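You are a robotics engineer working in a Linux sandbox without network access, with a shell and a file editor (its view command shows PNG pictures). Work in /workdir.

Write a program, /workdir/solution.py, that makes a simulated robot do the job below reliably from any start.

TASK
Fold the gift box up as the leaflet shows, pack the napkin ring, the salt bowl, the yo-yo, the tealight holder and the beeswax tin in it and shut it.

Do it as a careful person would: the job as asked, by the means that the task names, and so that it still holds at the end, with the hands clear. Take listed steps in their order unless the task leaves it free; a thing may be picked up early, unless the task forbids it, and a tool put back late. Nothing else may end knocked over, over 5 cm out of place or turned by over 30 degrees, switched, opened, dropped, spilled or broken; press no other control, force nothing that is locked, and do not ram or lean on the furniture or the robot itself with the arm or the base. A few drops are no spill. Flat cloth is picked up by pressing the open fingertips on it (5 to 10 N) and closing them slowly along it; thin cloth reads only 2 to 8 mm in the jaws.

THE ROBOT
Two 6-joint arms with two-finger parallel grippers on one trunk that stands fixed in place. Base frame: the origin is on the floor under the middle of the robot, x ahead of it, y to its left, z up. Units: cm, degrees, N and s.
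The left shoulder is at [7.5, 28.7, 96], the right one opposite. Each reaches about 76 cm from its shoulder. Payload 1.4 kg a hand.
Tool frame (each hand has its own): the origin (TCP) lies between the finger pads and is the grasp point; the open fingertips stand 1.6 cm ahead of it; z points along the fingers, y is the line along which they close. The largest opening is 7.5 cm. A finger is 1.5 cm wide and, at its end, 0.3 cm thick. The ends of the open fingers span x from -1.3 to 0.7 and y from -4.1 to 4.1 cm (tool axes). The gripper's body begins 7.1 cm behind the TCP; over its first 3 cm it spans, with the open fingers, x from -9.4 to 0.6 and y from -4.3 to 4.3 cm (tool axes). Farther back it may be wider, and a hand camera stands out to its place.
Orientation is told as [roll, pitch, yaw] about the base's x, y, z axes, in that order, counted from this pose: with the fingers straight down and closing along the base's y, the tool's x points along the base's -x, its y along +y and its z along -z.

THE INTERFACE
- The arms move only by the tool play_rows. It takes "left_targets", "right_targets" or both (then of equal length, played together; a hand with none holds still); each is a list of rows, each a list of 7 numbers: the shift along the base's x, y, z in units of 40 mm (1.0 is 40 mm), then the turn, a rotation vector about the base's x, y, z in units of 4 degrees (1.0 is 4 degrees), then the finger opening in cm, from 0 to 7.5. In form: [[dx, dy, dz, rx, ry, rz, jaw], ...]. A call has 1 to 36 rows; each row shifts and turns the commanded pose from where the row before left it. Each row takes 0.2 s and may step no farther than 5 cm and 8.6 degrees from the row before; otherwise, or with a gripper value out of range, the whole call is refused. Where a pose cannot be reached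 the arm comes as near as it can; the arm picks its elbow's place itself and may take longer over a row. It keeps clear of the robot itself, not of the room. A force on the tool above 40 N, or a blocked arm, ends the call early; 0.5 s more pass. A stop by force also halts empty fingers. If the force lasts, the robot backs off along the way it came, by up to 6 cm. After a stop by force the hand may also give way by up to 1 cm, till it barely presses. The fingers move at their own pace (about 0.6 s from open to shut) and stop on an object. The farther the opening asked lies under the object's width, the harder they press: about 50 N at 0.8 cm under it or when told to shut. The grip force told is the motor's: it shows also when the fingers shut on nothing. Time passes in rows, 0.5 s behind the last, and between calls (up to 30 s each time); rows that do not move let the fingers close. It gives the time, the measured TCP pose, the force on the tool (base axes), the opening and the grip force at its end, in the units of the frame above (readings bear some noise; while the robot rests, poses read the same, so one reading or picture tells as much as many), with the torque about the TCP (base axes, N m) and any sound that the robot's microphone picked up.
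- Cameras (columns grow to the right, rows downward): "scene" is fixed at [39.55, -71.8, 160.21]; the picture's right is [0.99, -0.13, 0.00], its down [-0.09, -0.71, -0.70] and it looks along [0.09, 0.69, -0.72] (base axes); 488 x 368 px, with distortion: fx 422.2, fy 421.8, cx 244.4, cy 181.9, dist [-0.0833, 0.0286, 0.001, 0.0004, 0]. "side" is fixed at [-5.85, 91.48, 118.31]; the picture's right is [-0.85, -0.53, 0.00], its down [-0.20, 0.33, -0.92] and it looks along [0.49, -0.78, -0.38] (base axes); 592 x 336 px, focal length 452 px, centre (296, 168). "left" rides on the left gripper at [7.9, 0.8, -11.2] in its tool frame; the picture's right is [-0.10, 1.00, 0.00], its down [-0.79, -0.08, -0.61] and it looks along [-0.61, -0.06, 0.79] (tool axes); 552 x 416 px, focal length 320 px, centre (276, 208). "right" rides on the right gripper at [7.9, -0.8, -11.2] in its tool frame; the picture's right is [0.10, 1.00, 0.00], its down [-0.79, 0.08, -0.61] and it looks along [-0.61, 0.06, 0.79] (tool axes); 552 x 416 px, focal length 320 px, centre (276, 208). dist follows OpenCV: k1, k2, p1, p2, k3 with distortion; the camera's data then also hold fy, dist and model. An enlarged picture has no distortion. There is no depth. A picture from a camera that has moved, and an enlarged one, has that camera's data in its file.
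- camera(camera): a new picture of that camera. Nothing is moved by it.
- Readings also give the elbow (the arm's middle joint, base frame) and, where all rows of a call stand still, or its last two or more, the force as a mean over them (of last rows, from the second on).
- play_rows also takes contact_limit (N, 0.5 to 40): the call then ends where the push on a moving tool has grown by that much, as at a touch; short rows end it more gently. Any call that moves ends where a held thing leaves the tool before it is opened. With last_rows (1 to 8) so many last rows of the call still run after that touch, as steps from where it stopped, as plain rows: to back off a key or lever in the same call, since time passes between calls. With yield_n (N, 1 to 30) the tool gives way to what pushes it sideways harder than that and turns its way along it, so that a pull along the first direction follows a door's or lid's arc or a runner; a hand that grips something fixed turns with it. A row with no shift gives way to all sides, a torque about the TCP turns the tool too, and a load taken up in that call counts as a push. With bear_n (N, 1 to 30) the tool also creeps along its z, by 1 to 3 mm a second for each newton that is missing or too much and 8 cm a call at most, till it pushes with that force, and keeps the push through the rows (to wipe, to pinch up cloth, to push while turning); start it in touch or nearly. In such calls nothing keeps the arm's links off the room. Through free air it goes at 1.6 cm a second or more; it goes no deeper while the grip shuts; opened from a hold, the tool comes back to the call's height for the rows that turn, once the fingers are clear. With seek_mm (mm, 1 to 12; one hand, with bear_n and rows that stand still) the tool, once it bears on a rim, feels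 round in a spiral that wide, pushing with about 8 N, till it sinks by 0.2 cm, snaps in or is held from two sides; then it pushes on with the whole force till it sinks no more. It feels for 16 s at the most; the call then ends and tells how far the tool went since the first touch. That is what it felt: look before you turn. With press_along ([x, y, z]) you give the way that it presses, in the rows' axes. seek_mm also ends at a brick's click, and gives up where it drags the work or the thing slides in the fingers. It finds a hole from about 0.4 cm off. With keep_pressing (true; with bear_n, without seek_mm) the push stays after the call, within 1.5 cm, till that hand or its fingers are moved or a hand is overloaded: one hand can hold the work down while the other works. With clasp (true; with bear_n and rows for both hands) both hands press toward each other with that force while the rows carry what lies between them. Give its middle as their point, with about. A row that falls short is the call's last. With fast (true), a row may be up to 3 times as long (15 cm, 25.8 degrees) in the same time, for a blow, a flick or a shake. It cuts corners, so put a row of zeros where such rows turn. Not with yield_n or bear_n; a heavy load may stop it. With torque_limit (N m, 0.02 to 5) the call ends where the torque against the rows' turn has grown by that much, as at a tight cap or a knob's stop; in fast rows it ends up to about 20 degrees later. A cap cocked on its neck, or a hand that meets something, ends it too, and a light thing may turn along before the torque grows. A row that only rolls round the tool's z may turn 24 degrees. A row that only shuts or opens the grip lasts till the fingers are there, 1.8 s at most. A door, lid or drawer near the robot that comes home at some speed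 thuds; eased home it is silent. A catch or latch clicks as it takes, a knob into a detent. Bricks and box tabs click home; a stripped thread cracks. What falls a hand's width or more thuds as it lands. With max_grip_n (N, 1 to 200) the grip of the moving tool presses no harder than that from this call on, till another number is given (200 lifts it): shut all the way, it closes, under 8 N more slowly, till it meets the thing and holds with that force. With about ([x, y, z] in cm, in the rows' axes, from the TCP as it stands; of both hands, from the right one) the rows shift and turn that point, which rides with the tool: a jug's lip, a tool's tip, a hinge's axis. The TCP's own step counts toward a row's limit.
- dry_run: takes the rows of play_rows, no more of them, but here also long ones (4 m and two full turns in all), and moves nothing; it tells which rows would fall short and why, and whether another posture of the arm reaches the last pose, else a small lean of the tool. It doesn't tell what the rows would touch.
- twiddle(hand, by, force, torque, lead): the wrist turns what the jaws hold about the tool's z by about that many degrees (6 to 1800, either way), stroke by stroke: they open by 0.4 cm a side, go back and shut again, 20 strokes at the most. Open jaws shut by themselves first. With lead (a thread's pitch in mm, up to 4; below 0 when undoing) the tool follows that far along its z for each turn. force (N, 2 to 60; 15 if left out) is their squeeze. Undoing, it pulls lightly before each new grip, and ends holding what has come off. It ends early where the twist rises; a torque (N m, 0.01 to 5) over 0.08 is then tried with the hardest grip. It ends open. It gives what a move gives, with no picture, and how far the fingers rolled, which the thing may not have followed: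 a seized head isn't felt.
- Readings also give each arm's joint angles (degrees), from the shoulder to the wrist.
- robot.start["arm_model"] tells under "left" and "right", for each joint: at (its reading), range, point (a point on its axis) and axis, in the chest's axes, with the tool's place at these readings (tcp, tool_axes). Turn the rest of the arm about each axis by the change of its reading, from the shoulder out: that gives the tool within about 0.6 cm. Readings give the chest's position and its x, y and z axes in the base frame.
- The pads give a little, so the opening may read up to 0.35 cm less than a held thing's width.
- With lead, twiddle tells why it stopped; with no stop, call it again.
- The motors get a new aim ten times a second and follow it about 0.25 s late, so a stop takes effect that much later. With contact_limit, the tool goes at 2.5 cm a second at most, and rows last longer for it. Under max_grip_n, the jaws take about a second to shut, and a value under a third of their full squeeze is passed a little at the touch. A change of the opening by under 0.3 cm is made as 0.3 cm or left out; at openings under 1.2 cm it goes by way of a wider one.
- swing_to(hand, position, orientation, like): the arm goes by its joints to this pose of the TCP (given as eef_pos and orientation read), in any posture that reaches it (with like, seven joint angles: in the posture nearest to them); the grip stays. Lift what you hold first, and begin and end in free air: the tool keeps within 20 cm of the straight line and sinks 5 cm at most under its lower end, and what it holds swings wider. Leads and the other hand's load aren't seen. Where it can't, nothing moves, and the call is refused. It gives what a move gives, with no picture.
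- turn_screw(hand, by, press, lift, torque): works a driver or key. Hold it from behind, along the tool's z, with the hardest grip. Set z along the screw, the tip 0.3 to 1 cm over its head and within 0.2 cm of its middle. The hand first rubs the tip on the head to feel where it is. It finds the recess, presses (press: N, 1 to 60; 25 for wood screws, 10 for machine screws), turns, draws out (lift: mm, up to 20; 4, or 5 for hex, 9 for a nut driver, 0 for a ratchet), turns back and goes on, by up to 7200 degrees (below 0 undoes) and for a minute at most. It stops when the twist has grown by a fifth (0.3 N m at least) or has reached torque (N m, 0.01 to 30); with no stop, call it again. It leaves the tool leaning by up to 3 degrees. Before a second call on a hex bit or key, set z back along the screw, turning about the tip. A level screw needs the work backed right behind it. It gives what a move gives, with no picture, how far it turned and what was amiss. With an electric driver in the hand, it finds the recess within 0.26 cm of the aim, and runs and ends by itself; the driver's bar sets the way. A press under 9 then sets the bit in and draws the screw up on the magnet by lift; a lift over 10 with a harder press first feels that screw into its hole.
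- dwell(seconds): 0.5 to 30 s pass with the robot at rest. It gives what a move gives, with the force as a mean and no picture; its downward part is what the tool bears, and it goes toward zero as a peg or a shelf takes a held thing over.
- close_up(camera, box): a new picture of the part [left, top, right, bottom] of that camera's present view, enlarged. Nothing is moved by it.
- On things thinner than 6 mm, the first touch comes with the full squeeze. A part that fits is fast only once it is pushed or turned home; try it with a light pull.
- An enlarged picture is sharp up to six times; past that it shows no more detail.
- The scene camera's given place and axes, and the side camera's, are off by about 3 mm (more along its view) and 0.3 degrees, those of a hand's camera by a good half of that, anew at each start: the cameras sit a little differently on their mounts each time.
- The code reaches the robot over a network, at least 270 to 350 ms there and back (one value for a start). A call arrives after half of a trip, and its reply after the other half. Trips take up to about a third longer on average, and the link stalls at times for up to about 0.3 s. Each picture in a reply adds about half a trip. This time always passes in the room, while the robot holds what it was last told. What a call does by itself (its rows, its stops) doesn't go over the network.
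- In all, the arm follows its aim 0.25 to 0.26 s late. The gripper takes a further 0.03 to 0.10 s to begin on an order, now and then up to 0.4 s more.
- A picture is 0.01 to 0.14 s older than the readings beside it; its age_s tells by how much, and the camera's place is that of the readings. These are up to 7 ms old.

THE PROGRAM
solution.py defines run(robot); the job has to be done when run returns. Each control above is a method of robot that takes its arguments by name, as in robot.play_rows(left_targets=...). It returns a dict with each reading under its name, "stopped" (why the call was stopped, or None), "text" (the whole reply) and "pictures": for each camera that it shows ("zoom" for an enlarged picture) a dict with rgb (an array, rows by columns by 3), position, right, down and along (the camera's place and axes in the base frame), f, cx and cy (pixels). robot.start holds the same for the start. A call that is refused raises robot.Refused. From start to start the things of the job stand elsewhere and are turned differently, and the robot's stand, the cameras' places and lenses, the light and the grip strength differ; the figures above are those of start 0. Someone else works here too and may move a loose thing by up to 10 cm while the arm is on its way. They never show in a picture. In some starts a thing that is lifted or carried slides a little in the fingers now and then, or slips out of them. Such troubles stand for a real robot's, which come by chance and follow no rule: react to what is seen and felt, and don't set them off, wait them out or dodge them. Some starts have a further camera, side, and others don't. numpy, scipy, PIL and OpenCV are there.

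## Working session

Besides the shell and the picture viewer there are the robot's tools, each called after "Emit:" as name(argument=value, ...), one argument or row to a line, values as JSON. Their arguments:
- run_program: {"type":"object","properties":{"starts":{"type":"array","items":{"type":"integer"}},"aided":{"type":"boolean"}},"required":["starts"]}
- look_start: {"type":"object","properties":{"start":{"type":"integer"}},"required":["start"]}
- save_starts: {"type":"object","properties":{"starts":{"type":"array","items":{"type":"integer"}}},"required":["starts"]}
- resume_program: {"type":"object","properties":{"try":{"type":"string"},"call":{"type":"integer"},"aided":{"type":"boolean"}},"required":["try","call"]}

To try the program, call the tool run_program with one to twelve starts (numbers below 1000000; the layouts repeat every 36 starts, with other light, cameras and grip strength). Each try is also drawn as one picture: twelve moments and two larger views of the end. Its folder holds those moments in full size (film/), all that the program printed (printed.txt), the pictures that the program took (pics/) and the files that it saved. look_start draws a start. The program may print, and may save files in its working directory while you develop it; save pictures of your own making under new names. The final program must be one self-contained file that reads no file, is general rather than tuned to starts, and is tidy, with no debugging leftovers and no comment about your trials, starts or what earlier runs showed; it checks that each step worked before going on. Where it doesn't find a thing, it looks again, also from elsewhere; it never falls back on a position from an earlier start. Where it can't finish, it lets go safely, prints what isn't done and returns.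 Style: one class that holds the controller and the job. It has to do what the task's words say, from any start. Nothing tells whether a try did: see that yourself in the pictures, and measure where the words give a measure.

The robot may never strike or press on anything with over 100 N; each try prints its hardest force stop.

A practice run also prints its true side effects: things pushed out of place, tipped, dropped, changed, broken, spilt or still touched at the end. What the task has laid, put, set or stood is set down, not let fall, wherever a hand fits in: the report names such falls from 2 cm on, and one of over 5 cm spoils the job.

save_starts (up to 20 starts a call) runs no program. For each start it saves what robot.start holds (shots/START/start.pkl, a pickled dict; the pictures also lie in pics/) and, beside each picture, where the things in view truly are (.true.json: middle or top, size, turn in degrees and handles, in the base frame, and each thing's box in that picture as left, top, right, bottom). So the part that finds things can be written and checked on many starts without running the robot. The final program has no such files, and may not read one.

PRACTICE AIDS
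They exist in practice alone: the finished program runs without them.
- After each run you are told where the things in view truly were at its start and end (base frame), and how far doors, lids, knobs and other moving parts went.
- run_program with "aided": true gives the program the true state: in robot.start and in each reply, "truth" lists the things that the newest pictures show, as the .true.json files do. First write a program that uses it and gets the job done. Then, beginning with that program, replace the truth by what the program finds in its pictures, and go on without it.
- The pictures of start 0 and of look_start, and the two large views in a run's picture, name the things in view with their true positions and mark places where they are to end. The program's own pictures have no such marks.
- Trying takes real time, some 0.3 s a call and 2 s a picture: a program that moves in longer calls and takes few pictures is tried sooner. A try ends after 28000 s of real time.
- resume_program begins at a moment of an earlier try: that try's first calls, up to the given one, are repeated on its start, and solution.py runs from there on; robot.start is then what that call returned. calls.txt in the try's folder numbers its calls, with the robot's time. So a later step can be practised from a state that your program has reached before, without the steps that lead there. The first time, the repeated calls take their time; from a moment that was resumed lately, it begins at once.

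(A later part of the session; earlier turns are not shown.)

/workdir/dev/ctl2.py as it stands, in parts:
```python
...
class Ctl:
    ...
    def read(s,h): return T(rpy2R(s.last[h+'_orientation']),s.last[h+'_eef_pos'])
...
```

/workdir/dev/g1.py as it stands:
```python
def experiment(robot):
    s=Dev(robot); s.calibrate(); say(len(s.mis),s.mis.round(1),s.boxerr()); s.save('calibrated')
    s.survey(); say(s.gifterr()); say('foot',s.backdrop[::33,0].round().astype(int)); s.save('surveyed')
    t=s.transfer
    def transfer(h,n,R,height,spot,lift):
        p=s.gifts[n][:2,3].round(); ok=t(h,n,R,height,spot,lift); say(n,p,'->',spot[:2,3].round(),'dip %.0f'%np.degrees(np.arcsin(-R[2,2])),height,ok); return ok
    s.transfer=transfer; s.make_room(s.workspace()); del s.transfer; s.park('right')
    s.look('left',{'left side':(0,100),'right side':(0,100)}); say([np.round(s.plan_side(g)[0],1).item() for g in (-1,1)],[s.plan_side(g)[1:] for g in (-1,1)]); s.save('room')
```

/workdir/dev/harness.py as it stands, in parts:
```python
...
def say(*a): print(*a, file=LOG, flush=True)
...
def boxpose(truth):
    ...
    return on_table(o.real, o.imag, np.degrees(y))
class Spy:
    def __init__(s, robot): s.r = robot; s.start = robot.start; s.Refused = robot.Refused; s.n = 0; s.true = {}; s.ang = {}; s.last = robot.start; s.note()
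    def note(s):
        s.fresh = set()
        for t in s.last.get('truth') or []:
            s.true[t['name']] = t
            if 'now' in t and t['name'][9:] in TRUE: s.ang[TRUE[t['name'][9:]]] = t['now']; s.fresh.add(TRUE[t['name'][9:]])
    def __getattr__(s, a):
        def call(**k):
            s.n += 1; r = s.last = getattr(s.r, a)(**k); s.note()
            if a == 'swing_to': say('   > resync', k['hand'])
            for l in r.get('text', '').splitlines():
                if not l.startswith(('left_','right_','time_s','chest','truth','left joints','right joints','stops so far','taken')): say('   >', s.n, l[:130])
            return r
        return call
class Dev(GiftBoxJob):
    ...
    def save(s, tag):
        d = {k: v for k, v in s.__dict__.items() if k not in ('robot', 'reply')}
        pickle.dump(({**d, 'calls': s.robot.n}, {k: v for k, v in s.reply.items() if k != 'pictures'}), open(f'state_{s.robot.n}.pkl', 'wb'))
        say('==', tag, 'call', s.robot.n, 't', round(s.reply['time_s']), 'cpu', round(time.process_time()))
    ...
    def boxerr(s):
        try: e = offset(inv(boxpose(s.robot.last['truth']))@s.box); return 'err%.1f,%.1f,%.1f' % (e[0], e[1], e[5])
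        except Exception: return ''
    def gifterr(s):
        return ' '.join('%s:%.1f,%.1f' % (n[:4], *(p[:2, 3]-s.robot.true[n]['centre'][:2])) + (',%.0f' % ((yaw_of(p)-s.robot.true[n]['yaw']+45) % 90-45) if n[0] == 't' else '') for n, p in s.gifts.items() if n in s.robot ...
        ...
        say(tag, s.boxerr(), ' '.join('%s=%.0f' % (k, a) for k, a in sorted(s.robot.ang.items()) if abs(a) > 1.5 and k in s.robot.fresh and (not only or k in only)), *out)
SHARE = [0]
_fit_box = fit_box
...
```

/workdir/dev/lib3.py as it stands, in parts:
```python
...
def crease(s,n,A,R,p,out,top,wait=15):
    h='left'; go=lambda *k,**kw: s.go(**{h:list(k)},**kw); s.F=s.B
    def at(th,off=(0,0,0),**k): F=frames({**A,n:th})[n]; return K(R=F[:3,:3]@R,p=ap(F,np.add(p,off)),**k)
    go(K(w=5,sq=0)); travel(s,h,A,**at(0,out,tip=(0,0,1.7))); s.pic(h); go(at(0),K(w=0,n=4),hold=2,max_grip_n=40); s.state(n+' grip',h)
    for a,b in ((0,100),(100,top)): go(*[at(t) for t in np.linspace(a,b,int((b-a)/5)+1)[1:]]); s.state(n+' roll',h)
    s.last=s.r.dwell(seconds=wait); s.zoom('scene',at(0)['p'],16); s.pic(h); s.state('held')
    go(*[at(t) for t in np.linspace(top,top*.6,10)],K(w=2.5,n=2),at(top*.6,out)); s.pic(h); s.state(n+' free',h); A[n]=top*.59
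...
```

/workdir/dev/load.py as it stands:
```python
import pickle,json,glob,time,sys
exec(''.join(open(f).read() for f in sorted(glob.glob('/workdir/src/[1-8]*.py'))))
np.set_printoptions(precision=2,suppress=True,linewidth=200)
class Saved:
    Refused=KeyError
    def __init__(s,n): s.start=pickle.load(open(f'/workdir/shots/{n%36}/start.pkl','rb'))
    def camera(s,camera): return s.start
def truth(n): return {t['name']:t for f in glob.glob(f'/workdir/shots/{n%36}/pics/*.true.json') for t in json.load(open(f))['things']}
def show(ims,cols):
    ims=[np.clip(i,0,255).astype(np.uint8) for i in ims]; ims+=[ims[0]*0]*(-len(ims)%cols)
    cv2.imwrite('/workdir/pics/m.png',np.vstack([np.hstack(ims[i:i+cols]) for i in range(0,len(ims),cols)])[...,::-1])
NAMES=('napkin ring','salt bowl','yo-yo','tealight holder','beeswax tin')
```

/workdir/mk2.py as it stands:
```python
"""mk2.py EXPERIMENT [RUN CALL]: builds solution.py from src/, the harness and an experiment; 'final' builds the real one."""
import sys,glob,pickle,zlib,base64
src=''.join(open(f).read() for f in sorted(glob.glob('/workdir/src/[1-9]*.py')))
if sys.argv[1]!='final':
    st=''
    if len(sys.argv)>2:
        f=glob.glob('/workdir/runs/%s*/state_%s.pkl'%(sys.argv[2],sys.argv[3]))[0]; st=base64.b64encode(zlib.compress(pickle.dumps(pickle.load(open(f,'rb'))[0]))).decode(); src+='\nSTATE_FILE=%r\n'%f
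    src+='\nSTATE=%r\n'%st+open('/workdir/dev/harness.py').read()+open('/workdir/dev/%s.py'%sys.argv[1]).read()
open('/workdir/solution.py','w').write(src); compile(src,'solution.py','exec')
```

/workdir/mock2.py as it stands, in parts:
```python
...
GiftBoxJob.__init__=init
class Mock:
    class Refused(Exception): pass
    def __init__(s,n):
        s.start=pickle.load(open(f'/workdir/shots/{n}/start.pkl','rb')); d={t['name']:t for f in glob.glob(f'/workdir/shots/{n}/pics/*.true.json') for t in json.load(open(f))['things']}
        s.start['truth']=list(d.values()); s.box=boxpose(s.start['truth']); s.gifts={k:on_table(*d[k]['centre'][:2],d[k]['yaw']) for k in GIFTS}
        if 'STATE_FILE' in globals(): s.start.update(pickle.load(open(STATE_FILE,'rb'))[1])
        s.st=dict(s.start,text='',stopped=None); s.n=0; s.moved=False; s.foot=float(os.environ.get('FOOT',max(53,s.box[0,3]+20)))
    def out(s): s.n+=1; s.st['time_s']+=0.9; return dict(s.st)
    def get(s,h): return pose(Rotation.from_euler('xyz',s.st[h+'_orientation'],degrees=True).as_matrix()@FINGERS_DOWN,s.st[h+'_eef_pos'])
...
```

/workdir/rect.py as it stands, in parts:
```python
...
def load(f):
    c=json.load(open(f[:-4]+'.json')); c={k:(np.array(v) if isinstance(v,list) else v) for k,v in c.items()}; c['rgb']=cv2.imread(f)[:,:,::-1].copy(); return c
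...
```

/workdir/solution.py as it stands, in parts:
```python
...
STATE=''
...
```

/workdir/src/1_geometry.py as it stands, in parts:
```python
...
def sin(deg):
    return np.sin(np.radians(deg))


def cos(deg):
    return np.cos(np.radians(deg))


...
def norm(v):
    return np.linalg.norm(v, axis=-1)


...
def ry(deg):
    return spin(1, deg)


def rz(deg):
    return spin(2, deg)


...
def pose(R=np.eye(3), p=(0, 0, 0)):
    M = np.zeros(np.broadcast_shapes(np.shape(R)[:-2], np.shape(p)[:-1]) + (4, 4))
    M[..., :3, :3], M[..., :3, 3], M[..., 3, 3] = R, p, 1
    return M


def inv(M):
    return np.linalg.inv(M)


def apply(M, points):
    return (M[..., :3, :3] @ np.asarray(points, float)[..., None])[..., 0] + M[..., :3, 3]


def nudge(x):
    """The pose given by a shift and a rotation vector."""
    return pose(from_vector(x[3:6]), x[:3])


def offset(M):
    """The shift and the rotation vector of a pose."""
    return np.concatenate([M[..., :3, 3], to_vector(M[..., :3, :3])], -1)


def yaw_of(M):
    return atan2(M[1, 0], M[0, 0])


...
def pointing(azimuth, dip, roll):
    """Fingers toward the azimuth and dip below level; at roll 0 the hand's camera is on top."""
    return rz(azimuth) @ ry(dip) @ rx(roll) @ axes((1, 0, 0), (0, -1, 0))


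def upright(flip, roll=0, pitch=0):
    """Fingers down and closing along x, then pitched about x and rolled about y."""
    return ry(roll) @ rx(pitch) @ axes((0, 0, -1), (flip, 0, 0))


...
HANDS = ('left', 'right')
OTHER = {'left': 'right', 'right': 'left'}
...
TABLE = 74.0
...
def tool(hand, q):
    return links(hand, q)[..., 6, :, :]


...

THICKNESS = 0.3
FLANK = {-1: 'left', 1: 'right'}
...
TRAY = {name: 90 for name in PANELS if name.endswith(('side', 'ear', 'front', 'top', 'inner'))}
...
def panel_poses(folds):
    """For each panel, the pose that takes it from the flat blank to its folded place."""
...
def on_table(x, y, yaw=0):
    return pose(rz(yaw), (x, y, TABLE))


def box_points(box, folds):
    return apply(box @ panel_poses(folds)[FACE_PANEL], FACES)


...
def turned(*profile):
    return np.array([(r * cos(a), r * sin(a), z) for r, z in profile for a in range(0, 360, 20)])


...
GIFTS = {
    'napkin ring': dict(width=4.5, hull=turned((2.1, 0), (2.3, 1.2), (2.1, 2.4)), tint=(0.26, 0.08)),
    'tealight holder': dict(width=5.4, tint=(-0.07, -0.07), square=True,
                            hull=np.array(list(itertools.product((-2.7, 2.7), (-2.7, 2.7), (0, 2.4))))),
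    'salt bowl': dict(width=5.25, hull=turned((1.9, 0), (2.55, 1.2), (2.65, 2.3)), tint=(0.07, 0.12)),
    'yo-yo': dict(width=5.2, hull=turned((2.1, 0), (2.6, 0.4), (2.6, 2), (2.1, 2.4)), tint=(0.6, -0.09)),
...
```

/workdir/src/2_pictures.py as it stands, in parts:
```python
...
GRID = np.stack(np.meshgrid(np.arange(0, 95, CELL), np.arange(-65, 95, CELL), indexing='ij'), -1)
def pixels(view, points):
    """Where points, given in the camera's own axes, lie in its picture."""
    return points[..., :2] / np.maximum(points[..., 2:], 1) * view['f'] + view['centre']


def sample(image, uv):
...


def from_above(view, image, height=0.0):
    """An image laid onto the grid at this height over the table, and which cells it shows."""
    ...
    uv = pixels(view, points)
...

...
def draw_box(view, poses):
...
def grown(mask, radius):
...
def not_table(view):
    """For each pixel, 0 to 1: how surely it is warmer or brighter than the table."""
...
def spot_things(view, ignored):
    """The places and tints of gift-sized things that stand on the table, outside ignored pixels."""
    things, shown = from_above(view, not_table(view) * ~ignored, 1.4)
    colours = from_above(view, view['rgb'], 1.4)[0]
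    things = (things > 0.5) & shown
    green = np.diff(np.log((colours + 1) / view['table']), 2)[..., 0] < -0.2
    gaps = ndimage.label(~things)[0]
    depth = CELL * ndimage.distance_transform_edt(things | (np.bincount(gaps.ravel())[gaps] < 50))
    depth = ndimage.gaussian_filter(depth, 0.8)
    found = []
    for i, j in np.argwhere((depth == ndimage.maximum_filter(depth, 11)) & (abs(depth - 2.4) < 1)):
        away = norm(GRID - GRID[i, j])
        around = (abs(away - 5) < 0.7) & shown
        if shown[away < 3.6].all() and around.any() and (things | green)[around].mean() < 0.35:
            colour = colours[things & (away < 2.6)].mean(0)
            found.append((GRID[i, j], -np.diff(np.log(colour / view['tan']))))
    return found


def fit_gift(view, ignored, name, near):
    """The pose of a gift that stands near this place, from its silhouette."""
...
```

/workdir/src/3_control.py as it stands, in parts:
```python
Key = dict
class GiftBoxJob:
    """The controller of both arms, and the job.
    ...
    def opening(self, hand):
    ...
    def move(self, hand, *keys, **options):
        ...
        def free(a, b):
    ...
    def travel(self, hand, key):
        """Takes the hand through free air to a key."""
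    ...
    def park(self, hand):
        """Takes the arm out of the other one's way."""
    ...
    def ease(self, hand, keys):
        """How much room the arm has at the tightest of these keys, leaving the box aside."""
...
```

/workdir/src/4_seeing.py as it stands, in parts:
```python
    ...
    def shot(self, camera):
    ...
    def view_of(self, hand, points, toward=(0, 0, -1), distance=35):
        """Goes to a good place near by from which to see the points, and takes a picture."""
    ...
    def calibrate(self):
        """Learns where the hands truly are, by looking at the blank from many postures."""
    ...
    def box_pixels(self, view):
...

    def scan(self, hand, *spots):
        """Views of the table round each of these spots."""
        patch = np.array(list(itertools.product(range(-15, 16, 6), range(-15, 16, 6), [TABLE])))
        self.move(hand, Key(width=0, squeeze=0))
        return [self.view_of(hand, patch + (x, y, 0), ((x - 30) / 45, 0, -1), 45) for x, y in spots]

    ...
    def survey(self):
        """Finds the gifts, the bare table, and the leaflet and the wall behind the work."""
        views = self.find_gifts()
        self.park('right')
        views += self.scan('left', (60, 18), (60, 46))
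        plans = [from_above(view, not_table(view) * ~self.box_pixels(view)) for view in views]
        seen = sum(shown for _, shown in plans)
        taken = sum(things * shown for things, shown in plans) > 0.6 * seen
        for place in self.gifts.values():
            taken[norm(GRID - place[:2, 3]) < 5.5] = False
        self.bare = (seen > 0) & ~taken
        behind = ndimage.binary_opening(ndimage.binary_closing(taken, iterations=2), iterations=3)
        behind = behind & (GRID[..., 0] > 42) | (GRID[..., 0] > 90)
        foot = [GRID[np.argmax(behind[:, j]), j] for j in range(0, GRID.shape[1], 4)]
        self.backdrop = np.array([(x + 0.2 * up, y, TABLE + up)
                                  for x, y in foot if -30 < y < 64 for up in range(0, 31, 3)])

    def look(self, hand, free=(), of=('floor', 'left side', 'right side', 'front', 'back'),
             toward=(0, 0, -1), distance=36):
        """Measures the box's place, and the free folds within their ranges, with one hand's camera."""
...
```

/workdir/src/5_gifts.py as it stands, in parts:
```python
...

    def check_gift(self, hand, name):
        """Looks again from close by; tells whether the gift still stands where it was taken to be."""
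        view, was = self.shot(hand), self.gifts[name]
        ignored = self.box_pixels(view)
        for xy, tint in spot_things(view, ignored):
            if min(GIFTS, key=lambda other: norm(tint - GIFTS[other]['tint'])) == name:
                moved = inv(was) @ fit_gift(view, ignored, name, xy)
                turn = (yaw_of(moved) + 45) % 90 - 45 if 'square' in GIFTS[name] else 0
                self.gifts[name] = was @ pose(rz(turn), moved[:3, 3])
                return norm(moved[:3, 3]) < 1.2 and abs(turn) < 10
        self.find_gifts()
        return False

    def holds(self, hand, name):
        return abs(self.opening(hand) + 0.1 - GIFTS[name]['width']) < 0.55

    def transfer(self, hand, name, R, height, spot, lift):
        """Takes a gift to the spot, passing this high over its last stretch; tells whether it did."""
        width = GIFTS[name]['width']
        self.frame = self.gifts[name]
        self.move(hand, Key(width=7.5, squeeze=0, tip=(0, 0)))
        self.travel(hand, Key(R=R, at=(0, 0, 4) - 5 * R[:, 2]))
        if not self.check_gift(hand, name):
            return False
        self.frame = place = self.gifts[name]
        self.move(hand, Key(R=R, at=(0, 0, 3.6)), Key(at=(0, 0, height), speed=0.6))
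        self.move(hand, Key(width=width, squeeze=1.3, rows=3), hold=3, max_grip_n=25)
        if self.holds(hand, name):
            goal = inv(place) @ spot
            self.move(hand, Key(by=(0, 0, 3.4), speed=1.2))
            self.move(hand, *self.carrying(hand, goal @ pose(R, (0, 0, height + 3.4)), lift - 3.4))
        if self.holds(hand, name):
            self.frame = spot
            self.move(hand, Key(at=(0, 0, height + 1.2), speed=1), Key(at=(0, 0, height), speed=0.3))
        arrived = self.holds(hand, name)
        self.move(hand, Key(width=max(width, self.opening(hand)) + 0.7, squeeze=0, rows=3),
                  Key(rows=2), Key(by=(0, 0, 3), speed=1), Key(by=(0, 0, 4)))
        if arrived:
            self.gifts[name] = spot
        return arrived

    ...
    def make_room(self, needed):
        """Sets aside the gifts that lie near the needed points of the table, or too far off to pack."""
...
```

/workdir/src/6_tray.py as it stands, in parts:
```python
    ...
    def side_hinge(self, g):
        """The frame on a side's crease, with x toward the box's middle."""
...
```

```bash
cd /workdir && cat >> dev/load.py <<'E'

_h=open('/workdir/dev/harness.py').read(); exec(_h[_h.index('TRUE ='):_h.index('class Spy')])
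def loadview(f):
    v=pickle.load(open(f,'rb')); raw=cv2.imdecode(v['raw'],1); v['raw']=raw; v['rgb']=cv2.GaussianBlur(raw.astype(np.float32),(0,0),0.7)
    v['clear']=np.unpackbits(v['clear'])[:raw.shape[0]*raw.shape[1]].reshape(raw.shape[:2]).astype(np.float32)
    if 'tan' in v:
        w=np.array((1,0,-v['table'][0]/v['table'][2]),np.float32); v['card']=np.clip(2.5*(v['rgb']@w)/(v['tan']@w)-0.4,0,1)
    return v
def views(run,*ns): return [loadview(f) for f in sorted(glob.glob(f'/workdir/runs/{run}/view_*.pkl')) if not ns or int(f[-7:-4]) in ns]
def job(run,call,n=0):
    d,r=pickle.load(open(glob.glob(f'/workdir/runs/{run}/state_{call}.pkl')[0],'rb')); s=GiftBoxJob(Saved(n)); s.__dict__.update(d); s.reply=r; return s
E
python3 - <<'E'
exec(open('dev/load.py').read())
for n in range(36):
    t=truth(n); B=boxpose(list(t.values()))
    print(n,(B[:2,3]).round().astype(int),int(round(yaw_of(B))),end=' | ')
V=views('074_start28',56,58,60,62)+views('074_start23',298,319)
ims=[]
for v in V:
    S=spot_things(v,grown(draw_box(v,v['box']@panel_poses({})),4)); print([(xy,t) for xy,t in S])
    im=v['raw'].copy()
    for xy,t in S: cv2.circle(im,pixels(v,apply(inv(v['pose']),(*xy,75.4))).astype(int),6,(0,255,255),2)
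    ims.append(cv2.resize(im,None,fx=.7,fy=.7))
show(ims,3)
E
```

```text
0 [46 22] -27 | 1 [42 18] 3 | 2 [37 25] 39 | 3 [45 17] 21 | 4 [45 27] 13 | 5 [34 17] -4 | 6 [45  9] 14 | 7 [43  8] 23 | 8 [32 20] -23 | 9 [46 18] -1 | 10 [50 27] 26 | 11 [41 20] 1 | 12 [47 16] 15 | 13 [38 22] 33 | 14 [49 23] 1 | 15 [37 25] 4 | 16 [39 20] -23 | 17 [38 13] 17 | 18 [45 13] 29 | 19 [48 24] 18 | 20 [49 22] 3 | 21 [49 21] 6 | 22 [49 24] 13 | 23 [32 37] -7 | 24 [44 18] 18 | 25 [42 16] 11 | 26 [40 24] 26 | 27 [52 23] 18 | 28 [52 12] -27 | 29 [51 17] 7 | 30 [53 18] 12 | 31 [46 19] -14 | 32 [42 30] -7 | 33 [46 28] -14 | 34 [30 22] 14 | 35 [49 18] -8 | [(array([ 36.5, -21.5]), array([-0.04,  0.37], dtype=float32)), (array([ 49.5, -15.5]), array([-0.07, -0.06], dtype=float32)), (array([ 51. , -25.5]), array([ 0.61, -0.07], dtype=float32))]
[(array([ 36.5, -21.5]), array([-0.09,  0.11], dtype=float32)), (array([ 42. , -13.5]), array([0.07, 0.11], dtype=float32)), (array([ 50. , -15.5]), array([-0.07, -0.06], dtype=float32)), (array([ 51. , -25.5]), array([ 0.62, -0.07], dtype=float32))]
[(array([ 42. , -13.5]), array([0.1 , 0.18], dtype=float32)), (array([ 50. , -15.5]), array([-0.07, -0.05], dtype=float32)), (array([94.5, 44. ]), array([-0.05,  0.12], dtype=float32)), (array([94.5, 54.5]), array([-0.04,  0.12], dtype=float32)), (array([94.5, 55. ]), array([-0.04,  0.11], dtype=float32)), (array([94.5, 55.5]), array([-0.04,  0.11], dtype=float32)), (array([94.5, 56. ]), array([-0.05,  0.1 ], dtype=float32)), (array([94.5, 56.5]), array([-0.05,  0.1 ], dtype=float32)), (array([94.5, 57. ]), array([-0.05,  0.09], dtype=float32)), (array([94.5, 57.5]), array([-0.05,  0.09], dtype=float32)), (array([94.5, 58. ]), array([-0.06,  0.09], dtype=float32)), (array([94.5, 64.5]), array([-0.07,  0.11], dtype=float32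)), (array([94.5, 65. ]), array([-0.06,  0.11], dtype=float32))]
[]
[]
[]
```

View /workdir/pics/m.png

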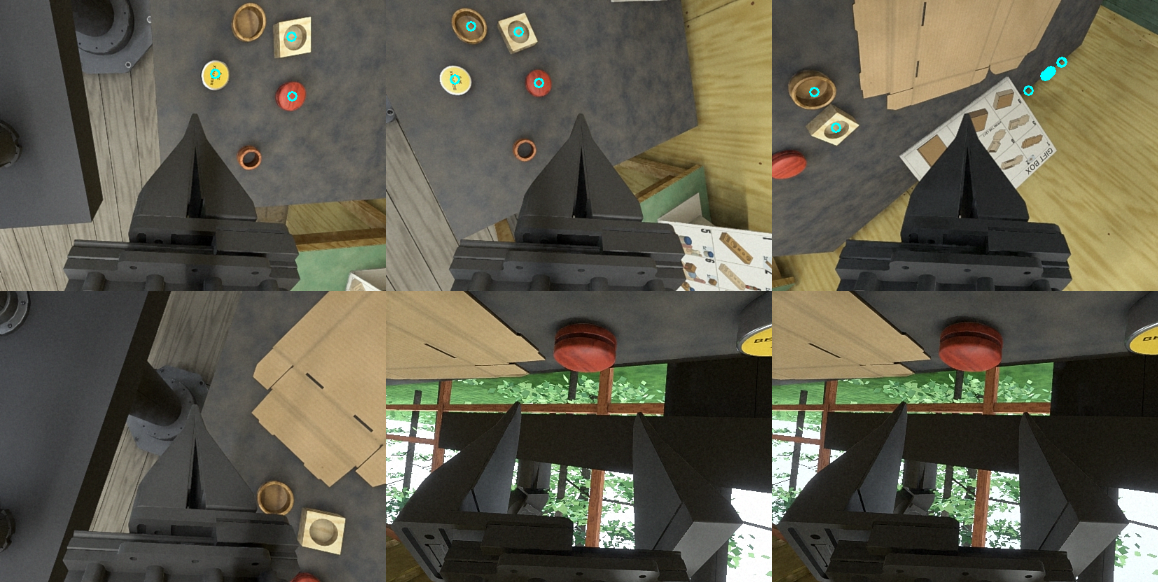

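```bash
cd /workdir && python3 - <<'E'
exec(open('dev/load.py').read())
ims=[]
for run in ('074_start28','074_start34','074_start20','074_start23'):
  k=0
  for v in views(run,56,58,60,62,57,59,61,63,66,68):
    t={t['name']:t for t in v['truth']}
    if 'napkin ring' not in t or k>=4: continue
    u=pixels(v,apply(inv(v['pose']),t['napkin ring']['centre'])).astype(int)
    if not (35<u[0]<515 and 35<u[1]<380): continue
    c=lambda im: cv2.resize(im[u[1]-35:u[1]+35,u[0]-35:u[0]+35].astype(np.float32),(110,110))
    nt=not_table(v)*255; ims+= [c(v['raw']),c(np.dstack([nt,nt,255-255*v['clear']]))]; k+=1
    print(run,v['table'].round(),v['tan'].round(),[tt for xy,tt in spot_things(v,np.zeros(nt.shape,bool)) if norm(xy-t['napkin ring']['centre'][:2])<3])
show(ims,8)
E
```

```text
074_start28 [82. 81. 75.] [176. 151. 110.] []
074_start28 [82. 81. 75.] [176. 151. 110.] []
074_start34 [89. 88. 82.] [192. 165. 119.] [array([0.24, 0.05], dtype=float32)]
074_start20 [82. 78. 74.] [177. 146. 104.] [array([0.31, 0.14], dtype=float32)]
074_start20 [82. 78. 74.] [177. 146. 104.] [array([0.32, 0.15], dtype=float32)]
074_start20 [82. 78. 74.] [177. 146. 104.] [array([0.3 , 0.14], dtype=float32)]
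074_start23 [93. 93. 88.] [195. 170. 125.] []
074_start23 [93. 93. 88.] [195. 170. 125.] []
074_start23 [93. 93. 88.] [195. 170. 125.] []
074_start23 [93. 93. 88.] [195. 170. 125.] [array([ 0.19, -0.02], dtype=float32)]
```

View /workdir/pics/m.png

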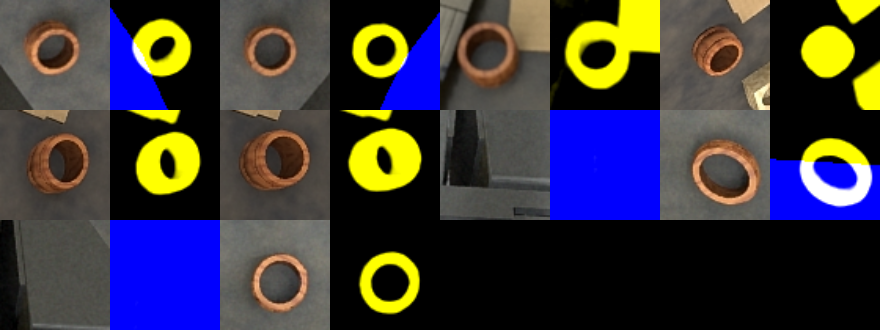

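```bash
cd /workdir && python3 - <<'E'
import re
p='src/4_seeing.py'; s=open(p).read()
a=s.index("    def scan(self"); b=s.index("        plans = [from_above(view, not_table(view) * ~self.box_pixels")
s=s[:a]+'''    def scan(self, hand, xs, ys):
        """Views, one after the other, of what has not been seen yet of this part of the table."""
        unseen = np.array(list(itertools.product(range(*xs, 4), range(*ys, 4), [TABLE])))
        self.park(OTHER[hand])
        self.move(hand, Key(width=0, squeeze=0))
        while len(unseen) > 2:
            patch = max(norm(unseen[:, None] - unseen) < 21, key=sum)
            view = self.view_of(hand, unseen[patch], ((unseen[patch, 0].mean() - 30) / 45, 0, -1), 42)
            yield view
            clear = cv2.erode(view['clear'], np.ones((51, 51)), borderValue=0)
            seen = sample(clear, pixels(view, apply(inv(view['pose']), unseen[None])))[0] > 0.5
            unseen = unseen[~seen if seen.any() else ~patch]

    def identify(self, views):
        """Picks the gifts that are not packed yet out of the views; tells whether all are there."""
        names, groups = [name for name in GIFTS if name not in self.packed], []
        for view in views:
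            for xy, tint in spot_things(view, self.box_pixels(view)):
                group = next((g for g in groups if norm(g[0][0] - xy) < 3), None)
                if group is None:
                    groups.append(group := [])
                group.append((xy, tint, view))
        misfit = np.array([[np.percentile([norm(g[1] - GIFTS[name]['tint']) for g in group], 30)
                            for group in groups] for name in names])
        self.gifts = {name: place for name, place in self.gifts.items() if name in self.packed}
        for i, j in zip(*linear_sum_assignment(misfit + [0.1 / len(group) for group in groups])):
            if misfit[i, j] < 0.2:
                xy, _, view = min(groups[j], key=lambda g: norm(g[2]['pose'][:2, 3] - g[0]))
                self.gifts[names[i]] = fit_gift(view, self.box_pixels(view), names[i], xy)
        return len(self.gifts) == len(GIFTS)

    def find_gifts(self):
        """Looks the table over until all the gifts are found."""
        views = []
        for part in (('right', (20, 73), (-42, 15)), ('left', (18, 75), (-2, 50)),
                     ('right', (18, 71), (-52, 5))):
            for view in self.scan(*part):
                views.append(view)
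                if self.identify(views):
                    return
        raise RuntimeError('not found: ' + ', '.join(set(GIFTS) - set(self.gifts)))

    def survey(self):
        """Finds the gifts, the bare table, and the leaflet and the wall behind the work."""
        views = [*self.scan('right', (20, 73), (-42, 15)), *self.scan('left', (46, 75), (14, 59))]
        if not self.identify(views):
            self.find_gifts()
'''+s[b:]
open(p,'w').write(s)
p='src/2_pictures.py'; s=open(p).read()
s=s.replace('''    depth = ndimage.gaussian_filter(depth, 0.8)
''','''    depth = ndimage.gaussian_filter(depth, 0.8) * (abs(GRID - (46, 5)) < (32, 60)).all(-1)
''')
open(p,'w').write(s)
p='src/5_gifts.py'; s=open(p).read()
a=s.index("    def check_gift(self"); b=s.index("    def holds(")
s=s[:a]+'''    def check_gift(self, view, name):
        """Tells from a close view whether the gift still stands where it was taken to be."""
        was, ignored = self.gifts[name], self.box_pixels(view)
        for xy, tint in spot_things(view, ignored):
            if norm(xy - was[:2, 3]) < 3.5 and norm(tint - GIFTS[name]['tint']) < 0.32:
                moved = inv(was) @ fit_gift(view, ignored, name, xy)
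                turn = (yaw_of(moved) + 45) % 90 - 45 if 'square' in GIFTS[name] else 0
                self.gifts[name] = was @ pose(rz(turn), moved[:3, 3])
                return norm(moved[:3, 3]) < 1.2 and abs(turn) < 10
        self.find_gifts()
        return False

'''+s[b:]
s=s.replace('''        self.travel(hand, Key(R=R, at=(0, 0, 4) - 5 * R[:, 2]))
        if not self.check_gift(hand, name):
            return False
        self.frame = place = self.gifts[name]
''','''        ready = Key(R=R, at=(0, 0, 4) - 5 * R[:, 2])
        if R[2, 2] < -sin(58):
            self.travel(hand, ready)
            view = self.shot(hand)
        else:
            view = self.view_of(hand, apply(self.frame, turned((5, 0))), distance=26)
        if not self.check_gift(view, name):
            return False
        self.frame = place = self.gifts[name]
        self.travel(hand, ready)
''')
open(p,'w').write(s)
E
python3 - <<'E'
exec(open('/workdir/dev/load.py').read())
s=job('074_start34',127,34)
s.backdrop=np.array([(52+0.2*u,y,74+u) for y in range(-20,57,2) for u in range(0,31,3)])
for h in HANDS: s.aim[h]['pose']=tool(h,np.array((-35.0, 5, 90, 65, 90, 0)))
for g in (-1,1):
  for yaw in (-15,0,15):
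    out=[]
    for x in (35,38,41):
      s.backdrop=np.array([(x+17.5+0.2*u,y,74+u) for y in range(-20,57,2) for u in range(0,31,3)])
      for y in (7.5,14,22):
        s.box=on_table(x,y,yaw); s.frame=s.side_hinge(g)
        def merit(hand,flip,along,pitch):
            return s.ease(hand,[Key(R=upright(flip,r,pitch),at=ry(r)@(0,along,1.8),tip=(0,0),width=2) for r in (0,30,63)])
        b=max((round(min(merit(*w),4)-0.02*abs(w[3])-.02*abs(w[2]),1),*w) for w in itertools.product(HANDS,(1,-1),(0,-6,6),(0,-15,15,-30,30)))
        out.append('%d,%d:%.1f %s%d,%d,%d'%(x,y,b[0],b[1][0],*b[2:]))
    print(g,yaw,' | '.join(out))
E
```

```text
-1 -15 35,7:2.3 r-1,6,30 | 35,14:1.9 r-1,0,30 | 35,22:0.2 r-1,-6,30 | 38,7:3.4 r-1,0,30 | 38,14:3.2 r-1,-6,30 | 38,22:3.2 r-1,-6,30 | 41,7:3.3 r-1,-6,30 | 41,14:3.3 r-1,-6,30 | 41,22:-3.9 l1,6,30
-1 0 35,7:0.8 l-1,6,-30 | 35,14:0.9 l-1,0,-30 | 35,22:0.6 l-1,-6,-30 | 38,7:-0.4 l-1,0,-30 | 38,14:-0.6 l-1,-6,-30 | 38,22:-1.1 l-1,-6,-30 | 41,7:-1.9 l-1,0,-30 | 41,14:-2.0 l-1,-6,-30 | 41,22:-2.4 l-1,-6,-30
-1 15 35,7:1.9 l1,0,-30 | 35,14:1.9 l1,0,-30 | 35,22:0.9 l-1,0,-15 | 38,7:1.9 l1,0,-30 | 38,14:1.5 l-1,6,-30 | 38,22:1.0 l-1,0,-30 | 41,7:-0.6 l1,6,-30 | 41,14:0.6 l-1,6,-30 | 41,22:-0.3 l-1,-6,-30
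1 -15 35,7:3.5 r1,6,0 | 35,14:2.9 l-1,-6,-30 | 35,22:1.4 l-1,0,-30 | 38,7:3.9 r1,6,0 | 38,14:3.4 l-1,0,-30 | 38,22:3.4 l-1,0,-30 | 41,7:4.0 l-1,0,0 | 41,14:4.0 l-1,0,0 | 41,22:3.6 l-1,6,-15
1 0 35,7:3.5 l-1,0,-15 | 35,14:3.4 l-1,6,-15 | 35,22:2.7 l-1,6,-15 | 38,7:3.4 r1,0,-30 | 38,14:3.3 r1,6,-30 | 38,22:2.6 l-1,6,0 | 41,7:3.6 l-1,6,15 | 41,14:3.5 l-1,6,15 | 41,22:2.6 l-1,0,-15
1 15 35,7:2.6 l-1,0,0 | 35,14:2.2 l-1,-6,-15 | 35,22:1.9 l-1,0,0 | 38,7:3.3 l-1,-6,0 | 38,14:2.9 l-1,-6,0 | 38,22:1.9 l-1,0,0 | 41,7:3.6 l-1,-6,15 | 41,14:3.3 l-1,0,15 | 41,22:2.8 l-1,-6,0
```

```bash
cd /workdir && grep -c "def identify" src/4_seeing.py && cat > src/6_tray.py <<'E'

    # --------------------------------------------------------------------------- folding the tray

    def depth(self):
        """How far from the robot the table is free."""
        return self.backdrop[abs(self.backdrop[:, 1] - 17) < 28, 0].min()

    def bench(self):
        """Where both hands can work on the box, between the robot and the leaflet."""
        return on_table(np.clip(self.depth() - 17.5, 35, 40), 7.5)

    def bench_for_side(self, g):
        return on_table(min(self.bench()[0, 3], 38), 14) if g > 0 else on_table(self.bench()[0, 3], 12)

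    def bench_for_creasing(self):
        return on_table(39, 12, -15) if self.depth() > 62 else on_table(35, 14, 15)

    def drawn_nearer(self):
        return self.box @ pose(p=(min(40 - self.box[0, 3], 0) / self.box[0, 0], 0, 0))

    def workspace(self):
        """Points on all of the table that the box, and the hand before its front wall, will pass over."""
        stops = [self.box, self.drawn_nearer(), self.bench_for_side(1), self.bench_for_creasing(), self.bench()]
        points = [box_points(a @ nudge(t * offset(inv(a) @ b)), {})
                  for a, b in zip(stops, stops[1:]) for t in np.linspace(0, 1, 5)]
        points.append(box_points(on_table(43, -9, 39) @ pose(p=(0, 9.8, 0)), TRAY))
        points.append(apply(self.bench(), list(itertools.product(range(-9, 2), range(-32, -19), [0]))))
        return np.vstack(points)

    def draw_nearer(self):
        """Pulls the flat blank toward the robot with two fingertips behind its far edge."""
        goal = self.drawn_nearer()
        shift = (inv(self.box) @ goal)[:3, 3]

        def keys(dip, along):
            return [Key(R=pointing(0, dip, 180), at=(15.8, along, 5), tip=(0.6, 0), width=7.5, squeeze=0),
                    Key(by=(0, 0, -3.8)), Key(by=(0, 0, -1.4), speed=0.3), Key(push=(0, 0, -2)),
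                    Key(by=shift - (1.8, 0, 0), speed=0.6)]

        self.frame = self.box
        hand, *way = max(itertools.product(HANDS, range(45, 81, 5), (6, 4, 8)),
                         key=lambda w: min(self.ease(w[0], keys(*w[1:])), 3) + w[1] / 50 - abs(w[2] - 6) / 4)
        self.park(OTHER[hand])
        self.travel(hand, keys(*way)[0])
        self.move(hand, *keys(*way), Key(by=(0.5, 0, 2), push=(0, 0, 0)), Key(by=(0, 0, 4)))
        self.box = goal

    def side_hinge(self, g):
        """The frame on a side's crease, with x toward the box's middle."""
        return self.box @ pose(rz(90 + 90 * g), (9.15 * g, 0, 0))

    def plan_stroke(self, g):
        """The easiest way to lift a side by its edge: (ease, hand, flip, place along the crease)."""
        self.frame = self.side_hinge(g)

        def merit(hand, flip, along):
            keys = [Key(R=upright(flip, roll), at=(2.3, along, 0.3), tip=(0, flip), width=width)
                    for roll, width in ((-4, 7.5), (30, 5.5))]
            return min(self.ease(hand, keys), 4) - 0.1 * abs(along)

        return max((merit(*way), *way) for way in itertools.product(HANDS, (1, -1), (0, -3, 3, -6, 6)))

    def stroke(self, g, hand, flip, along, press=18, grip=12, roll=30, turn=5, hold=15):
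        """Holds the floor down with one finger and lifts the side's edge with the other one's pad."""
        angle = self.folds.get(f'{FLANK[g]} side', 0)
        inside = min(3, 7.1 - WALL * cos(angle))
        self.park(OTHER[hand])
        self.frame = self.side_hinge(g)
        self.travel(hand, Key(R=upright(flip, -3), at=(inside, along, 4 + WALL * sin(angle)), tip=(0, flip),
                              width=7.5, squeeze=0))
        self.move(hand, Key(at=(inside, along, 1.3)), Key(at=(inside, along, 0.1), speed=0.4),
                  Key(R=upright(flip, -4), at=(inside, along, THICKNESS), push=(0, 0, -press)),
                  Key(width=inside + WALL * cos(angle) - 0.3, squeeze=6, rows=2), hold=2, max_grip_n=grip)
        width = self.opening(hand)
        self.move(hand, Key(R=upright(flip), width=width),
                  Key(R=upright(flip, roll), width=width - 0.5, turn=turn), hold=hold)
        self.move(hand, Key(width=self.opening(hand), squeeze=0), Key(R=upright(flip), width=7.5),
                  Key(push=(0, 0, 0)), Key(by=(0, 0, 7)))

    def look_at_sides(self, hand):
        self.look(hand, {f'{flank} side': (0, 95) for flank in FLANK.values()}, of=('inner', 'back'))

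    def grip_side(self, hand, R, at, grip=30):
        """Takes a standing side by its faces; R and at are given on its crease."""
        self.park(OTHER[hand])
        self.travel(hand, Key(R=R, at=np.add(at, (-1, 0, 6)), tip=(0, 0), width=7, squeeze=0))
        self.move(hand, Key(by=(0, 0, -6)), Key(at=at, width=0, rows=5), hold=3, max_grip_n=grip)

    def slide_box(self, goal):
        """Takes the box by a standing side and slides it to the goal."""
        shift = goal @ inv(self.box)

        def merit(g, hand, flip, along, roll, pitch):
            keys = [Key(R=M[:3, :3] @ upright(flip, roll, pitch), at=apply(M, (-0.5, along, 1.5)), tip=(0, 0),
                        width=7) for M in (self.side_hinge(g), shift @ self.side_hinge(g))]
            return min(self.ease(hand, keys), 4) - abs(pitch) / 50 - abs(along + 4 * g) / 20 - abs(roll + 8) / 9

        self.frame = np.eye(4)
        standing = [g for g, flank in FLANK.items() if self.folds[f'{flank} side'] > 40]
        g, hand, flip, along, roll, pitch = max(
            itertools.product(standing, HANDS, (1, -1), (0, 4, -4, 7, -7), (-8, 0), (0, -20, 20)),
            key=lambda way: merit(*way))
        R, at = upright(flip, roll, pitch), ry(roll) @ (0, along, 1.5)
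        self.frame = self.side_hinge(g)
        self.grip_side(hand, R, at)
        self.box, self.frame = goal, shift @ self.frame
        self.move(hand, Key(R=R, at=at + (0, 0, 0.1), speed=1, turn=2.5), Key(at=at, rows=2),
                  Key(by=(-1, 0, 0), width=7, rows=4), Key(by=(0, 0, 7)))
        self.look_at_sides(hand)

    def crease_side(self, g):
        """Bends a standing side far over, so that it springs back to upright."""
        def key(roll, flip, along, pitch):
            return Key(R=upright(flip, roll, pitch), at=ry(roll) @ (0, along, 1.5) + (0, 0, THICKNESS / 2))

        def merit(hand, *way):
            keys = [Key(key(roll, *way), tip=(0, 0), width=5) for roll in (0, 30, 63)]
            return min(self.ease(hand, keys), 4) - abs(way[1]) / 50 - abs(way[2]) / 50

        self.frame = self.side_hinge(g)
        hand, *way = max(itertools.product(HANDS, (1, -1), (0, -5, 5), (0, -15, 15, -30, 30)),
                         key=lambda way: merit(*way))
        self.grip_side(hand, **key(0, *way), grip=40)
        self.move(hand, *[Key(key(roll, *way), push=(0, 0, -2)) for roll in range(7, 64, 7)], hold=28)
        self.move(hand, *[Key(key(roll, *way), push=(0, 0, 0)) for roll in range(56, -1, -7)],
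                  Key(width=4, rows=3), Key(by=(0, 0, 7)))
        self.folds[f'{FLANK[g]} side'] = 88
        self.look_at_sides(hand)

    def fold_sides(self):
        self.look_at_sides('left')
        for _ in range(24):
            low = [g for g, flank in FLANK.items() if self.folds[f'{flank} side'] < 48]
            if not low:
                break
            (ease, *way), g = max((self.plan_stroke(g), g) for g in low)
            if ease > 0.3:
                self.stroke(g, *way)
                self.look_at_sides(way[0])
            elif max(self.folds[f'{flank} side'] for flank in FLANK.values()) > 40:
                self.slide_box(self.bench_for_side(g))
            else:
                self.draw_nearer()
                self.look_at_sides('left')
        else:
            raise RuntimeError("the sides don't stay up")
        self.slide_box(self.bench_for_creasing())
        for g in FLANK:
            self.crease_side(g)
E
sed -i 's/^THICKNESS = 0.3$/THICKNESS = 0.3\nWALL = 4.88/' src/1_geometry.py
cat > dev/g2.py <<'E'
def traced(s,name,only,watch=True):
    f=getattr(s,name)
    def g(*a,**k):
        m=s.move_both; tr=[]
        def mb(paths,**o):
            m(paths,**o); h=list(paths)[0]; tr.append('/'.join('%.0f'%s.robot.ang.get(n,np.nan) for n in only(*a))+'w%.1f'%s.opening(h))
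        if watch: s.move_both=mb
        try: return f(*a,**k)
        finally:
            s.__dict__.pop('move_both',None); say(name,*[x for x in a if np.size(x)==1],*k.values(),' '.join(tr[-4:]))
    setattr(s,name,g)
def experiment(robot):
    s=Dev(robot)
    if not STATE:
        s.calibrate(); say(len(s.mis),s.mis.max().round(1),s.boxerr())
        s.survey(); say(s.gifterr(),'depth',s.depth()); s.save('surveyed')
        s.make_room(s.workspace()); say(s.gifterr()); s.park('right'); s.save('room')
    side=lambda g,*a:['LS' if g<0 else 'RS']
    traced(s,'stroke',side); traced(s,'crease_side',side); traced(s,'slide_box',lambda *a:['LS','RS']); traced(s,'draw_nearer',lambda:[])
    s.fold_sides(); s.save('sides')
E
python3 - <<'E'
p='/workdir/dev/harness.py'; s=open(p).read()
s=s.replace("if k not in ('robot', 'reply')}","if k not in ('robot', 'reply') and not callable(v)}")
g=open('/workdir/dev/g2.py').read(); i=g.index('def experiment')
s=s.replace("SHARE = [0]",g[:i]+"SHARE = [0]"); open(p,'w').write(s); open('/workdir/dev/g2.py','w').write(g[i:])
p='/workdir/mock2.py'; s=open(p).read()
s=s.replace("class Mock:","""_stroke=GiftBoxJob.stroke
def stroke(s,g,*a,**k):
    _stroke(s,g,*a,**k); s.folds[FLANK[g]+' side']+=20; s.box=s.box@pose(p=(-g*0.7,0,0))
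GiftBoxJob.stroke=stroke
class Mock:""").replace("max(53,s.box[0,3]+20)","max(55,s.box[0,3]+24)")
open(p,'w').write(s)
E
python3 mk2.py g2 && G='TIGHT|rror|mock|crease|slide|draw|File' N=60 python3 mock2.py 28 34 20 23
```

```text
1
draw_nearer w7.5 w7.5
slide_box 0/0w7.0 0/0w0.0 0/0w7.0 0/0w7.0
crease_side -1 0w0.0 0w0.0 0w4.0 0w4.0
crease_side 1 0w0.0 0w0.0 0w4.0 0w4.0
mock 28 calls 173 time 509
slide_box 0/0w7.0 0/0w0.0 0/0w7.0 0/0w7.0
slide_box 0/0w7.0 0/0w0.0 0/0w7.0 0/0w7.0
crease_side -1 0w0.0 0w0.0 0w4.0 0w4.0
crease_side 1 0w0.0 0w0.0 0w4.0 0w4.0
mock 34 calls 187 time 526
  File "/workdir/solution.py", line 1392, in run
  File "/workdir/solution.py", line 1398, in experiment
  File "/workdir/solution.py", line 999, in survey
  File "/workdir/solution.py", line 993, in find_gifts
    raise RuntimeError('not found: ' + ', '.join(set(GIFTS) - set(self.gifts)))
RuntimeError: not found: tealight holder
mock 20 calls 129 time 299
slide_box 0/0w7.0 0/0w0.0 0/0w7.0 0/0w7.0
slide_box 0/0w7.0 0/0w0.0 0/0w7.0 0/0w7.0
crease_side -1 0w0.0 0w0.0 0w4.0 0w4.0
crease_side 1 0w0.0 0w0.0 0w4.0 0w4.0
mock 23 calls 195 time 540
```

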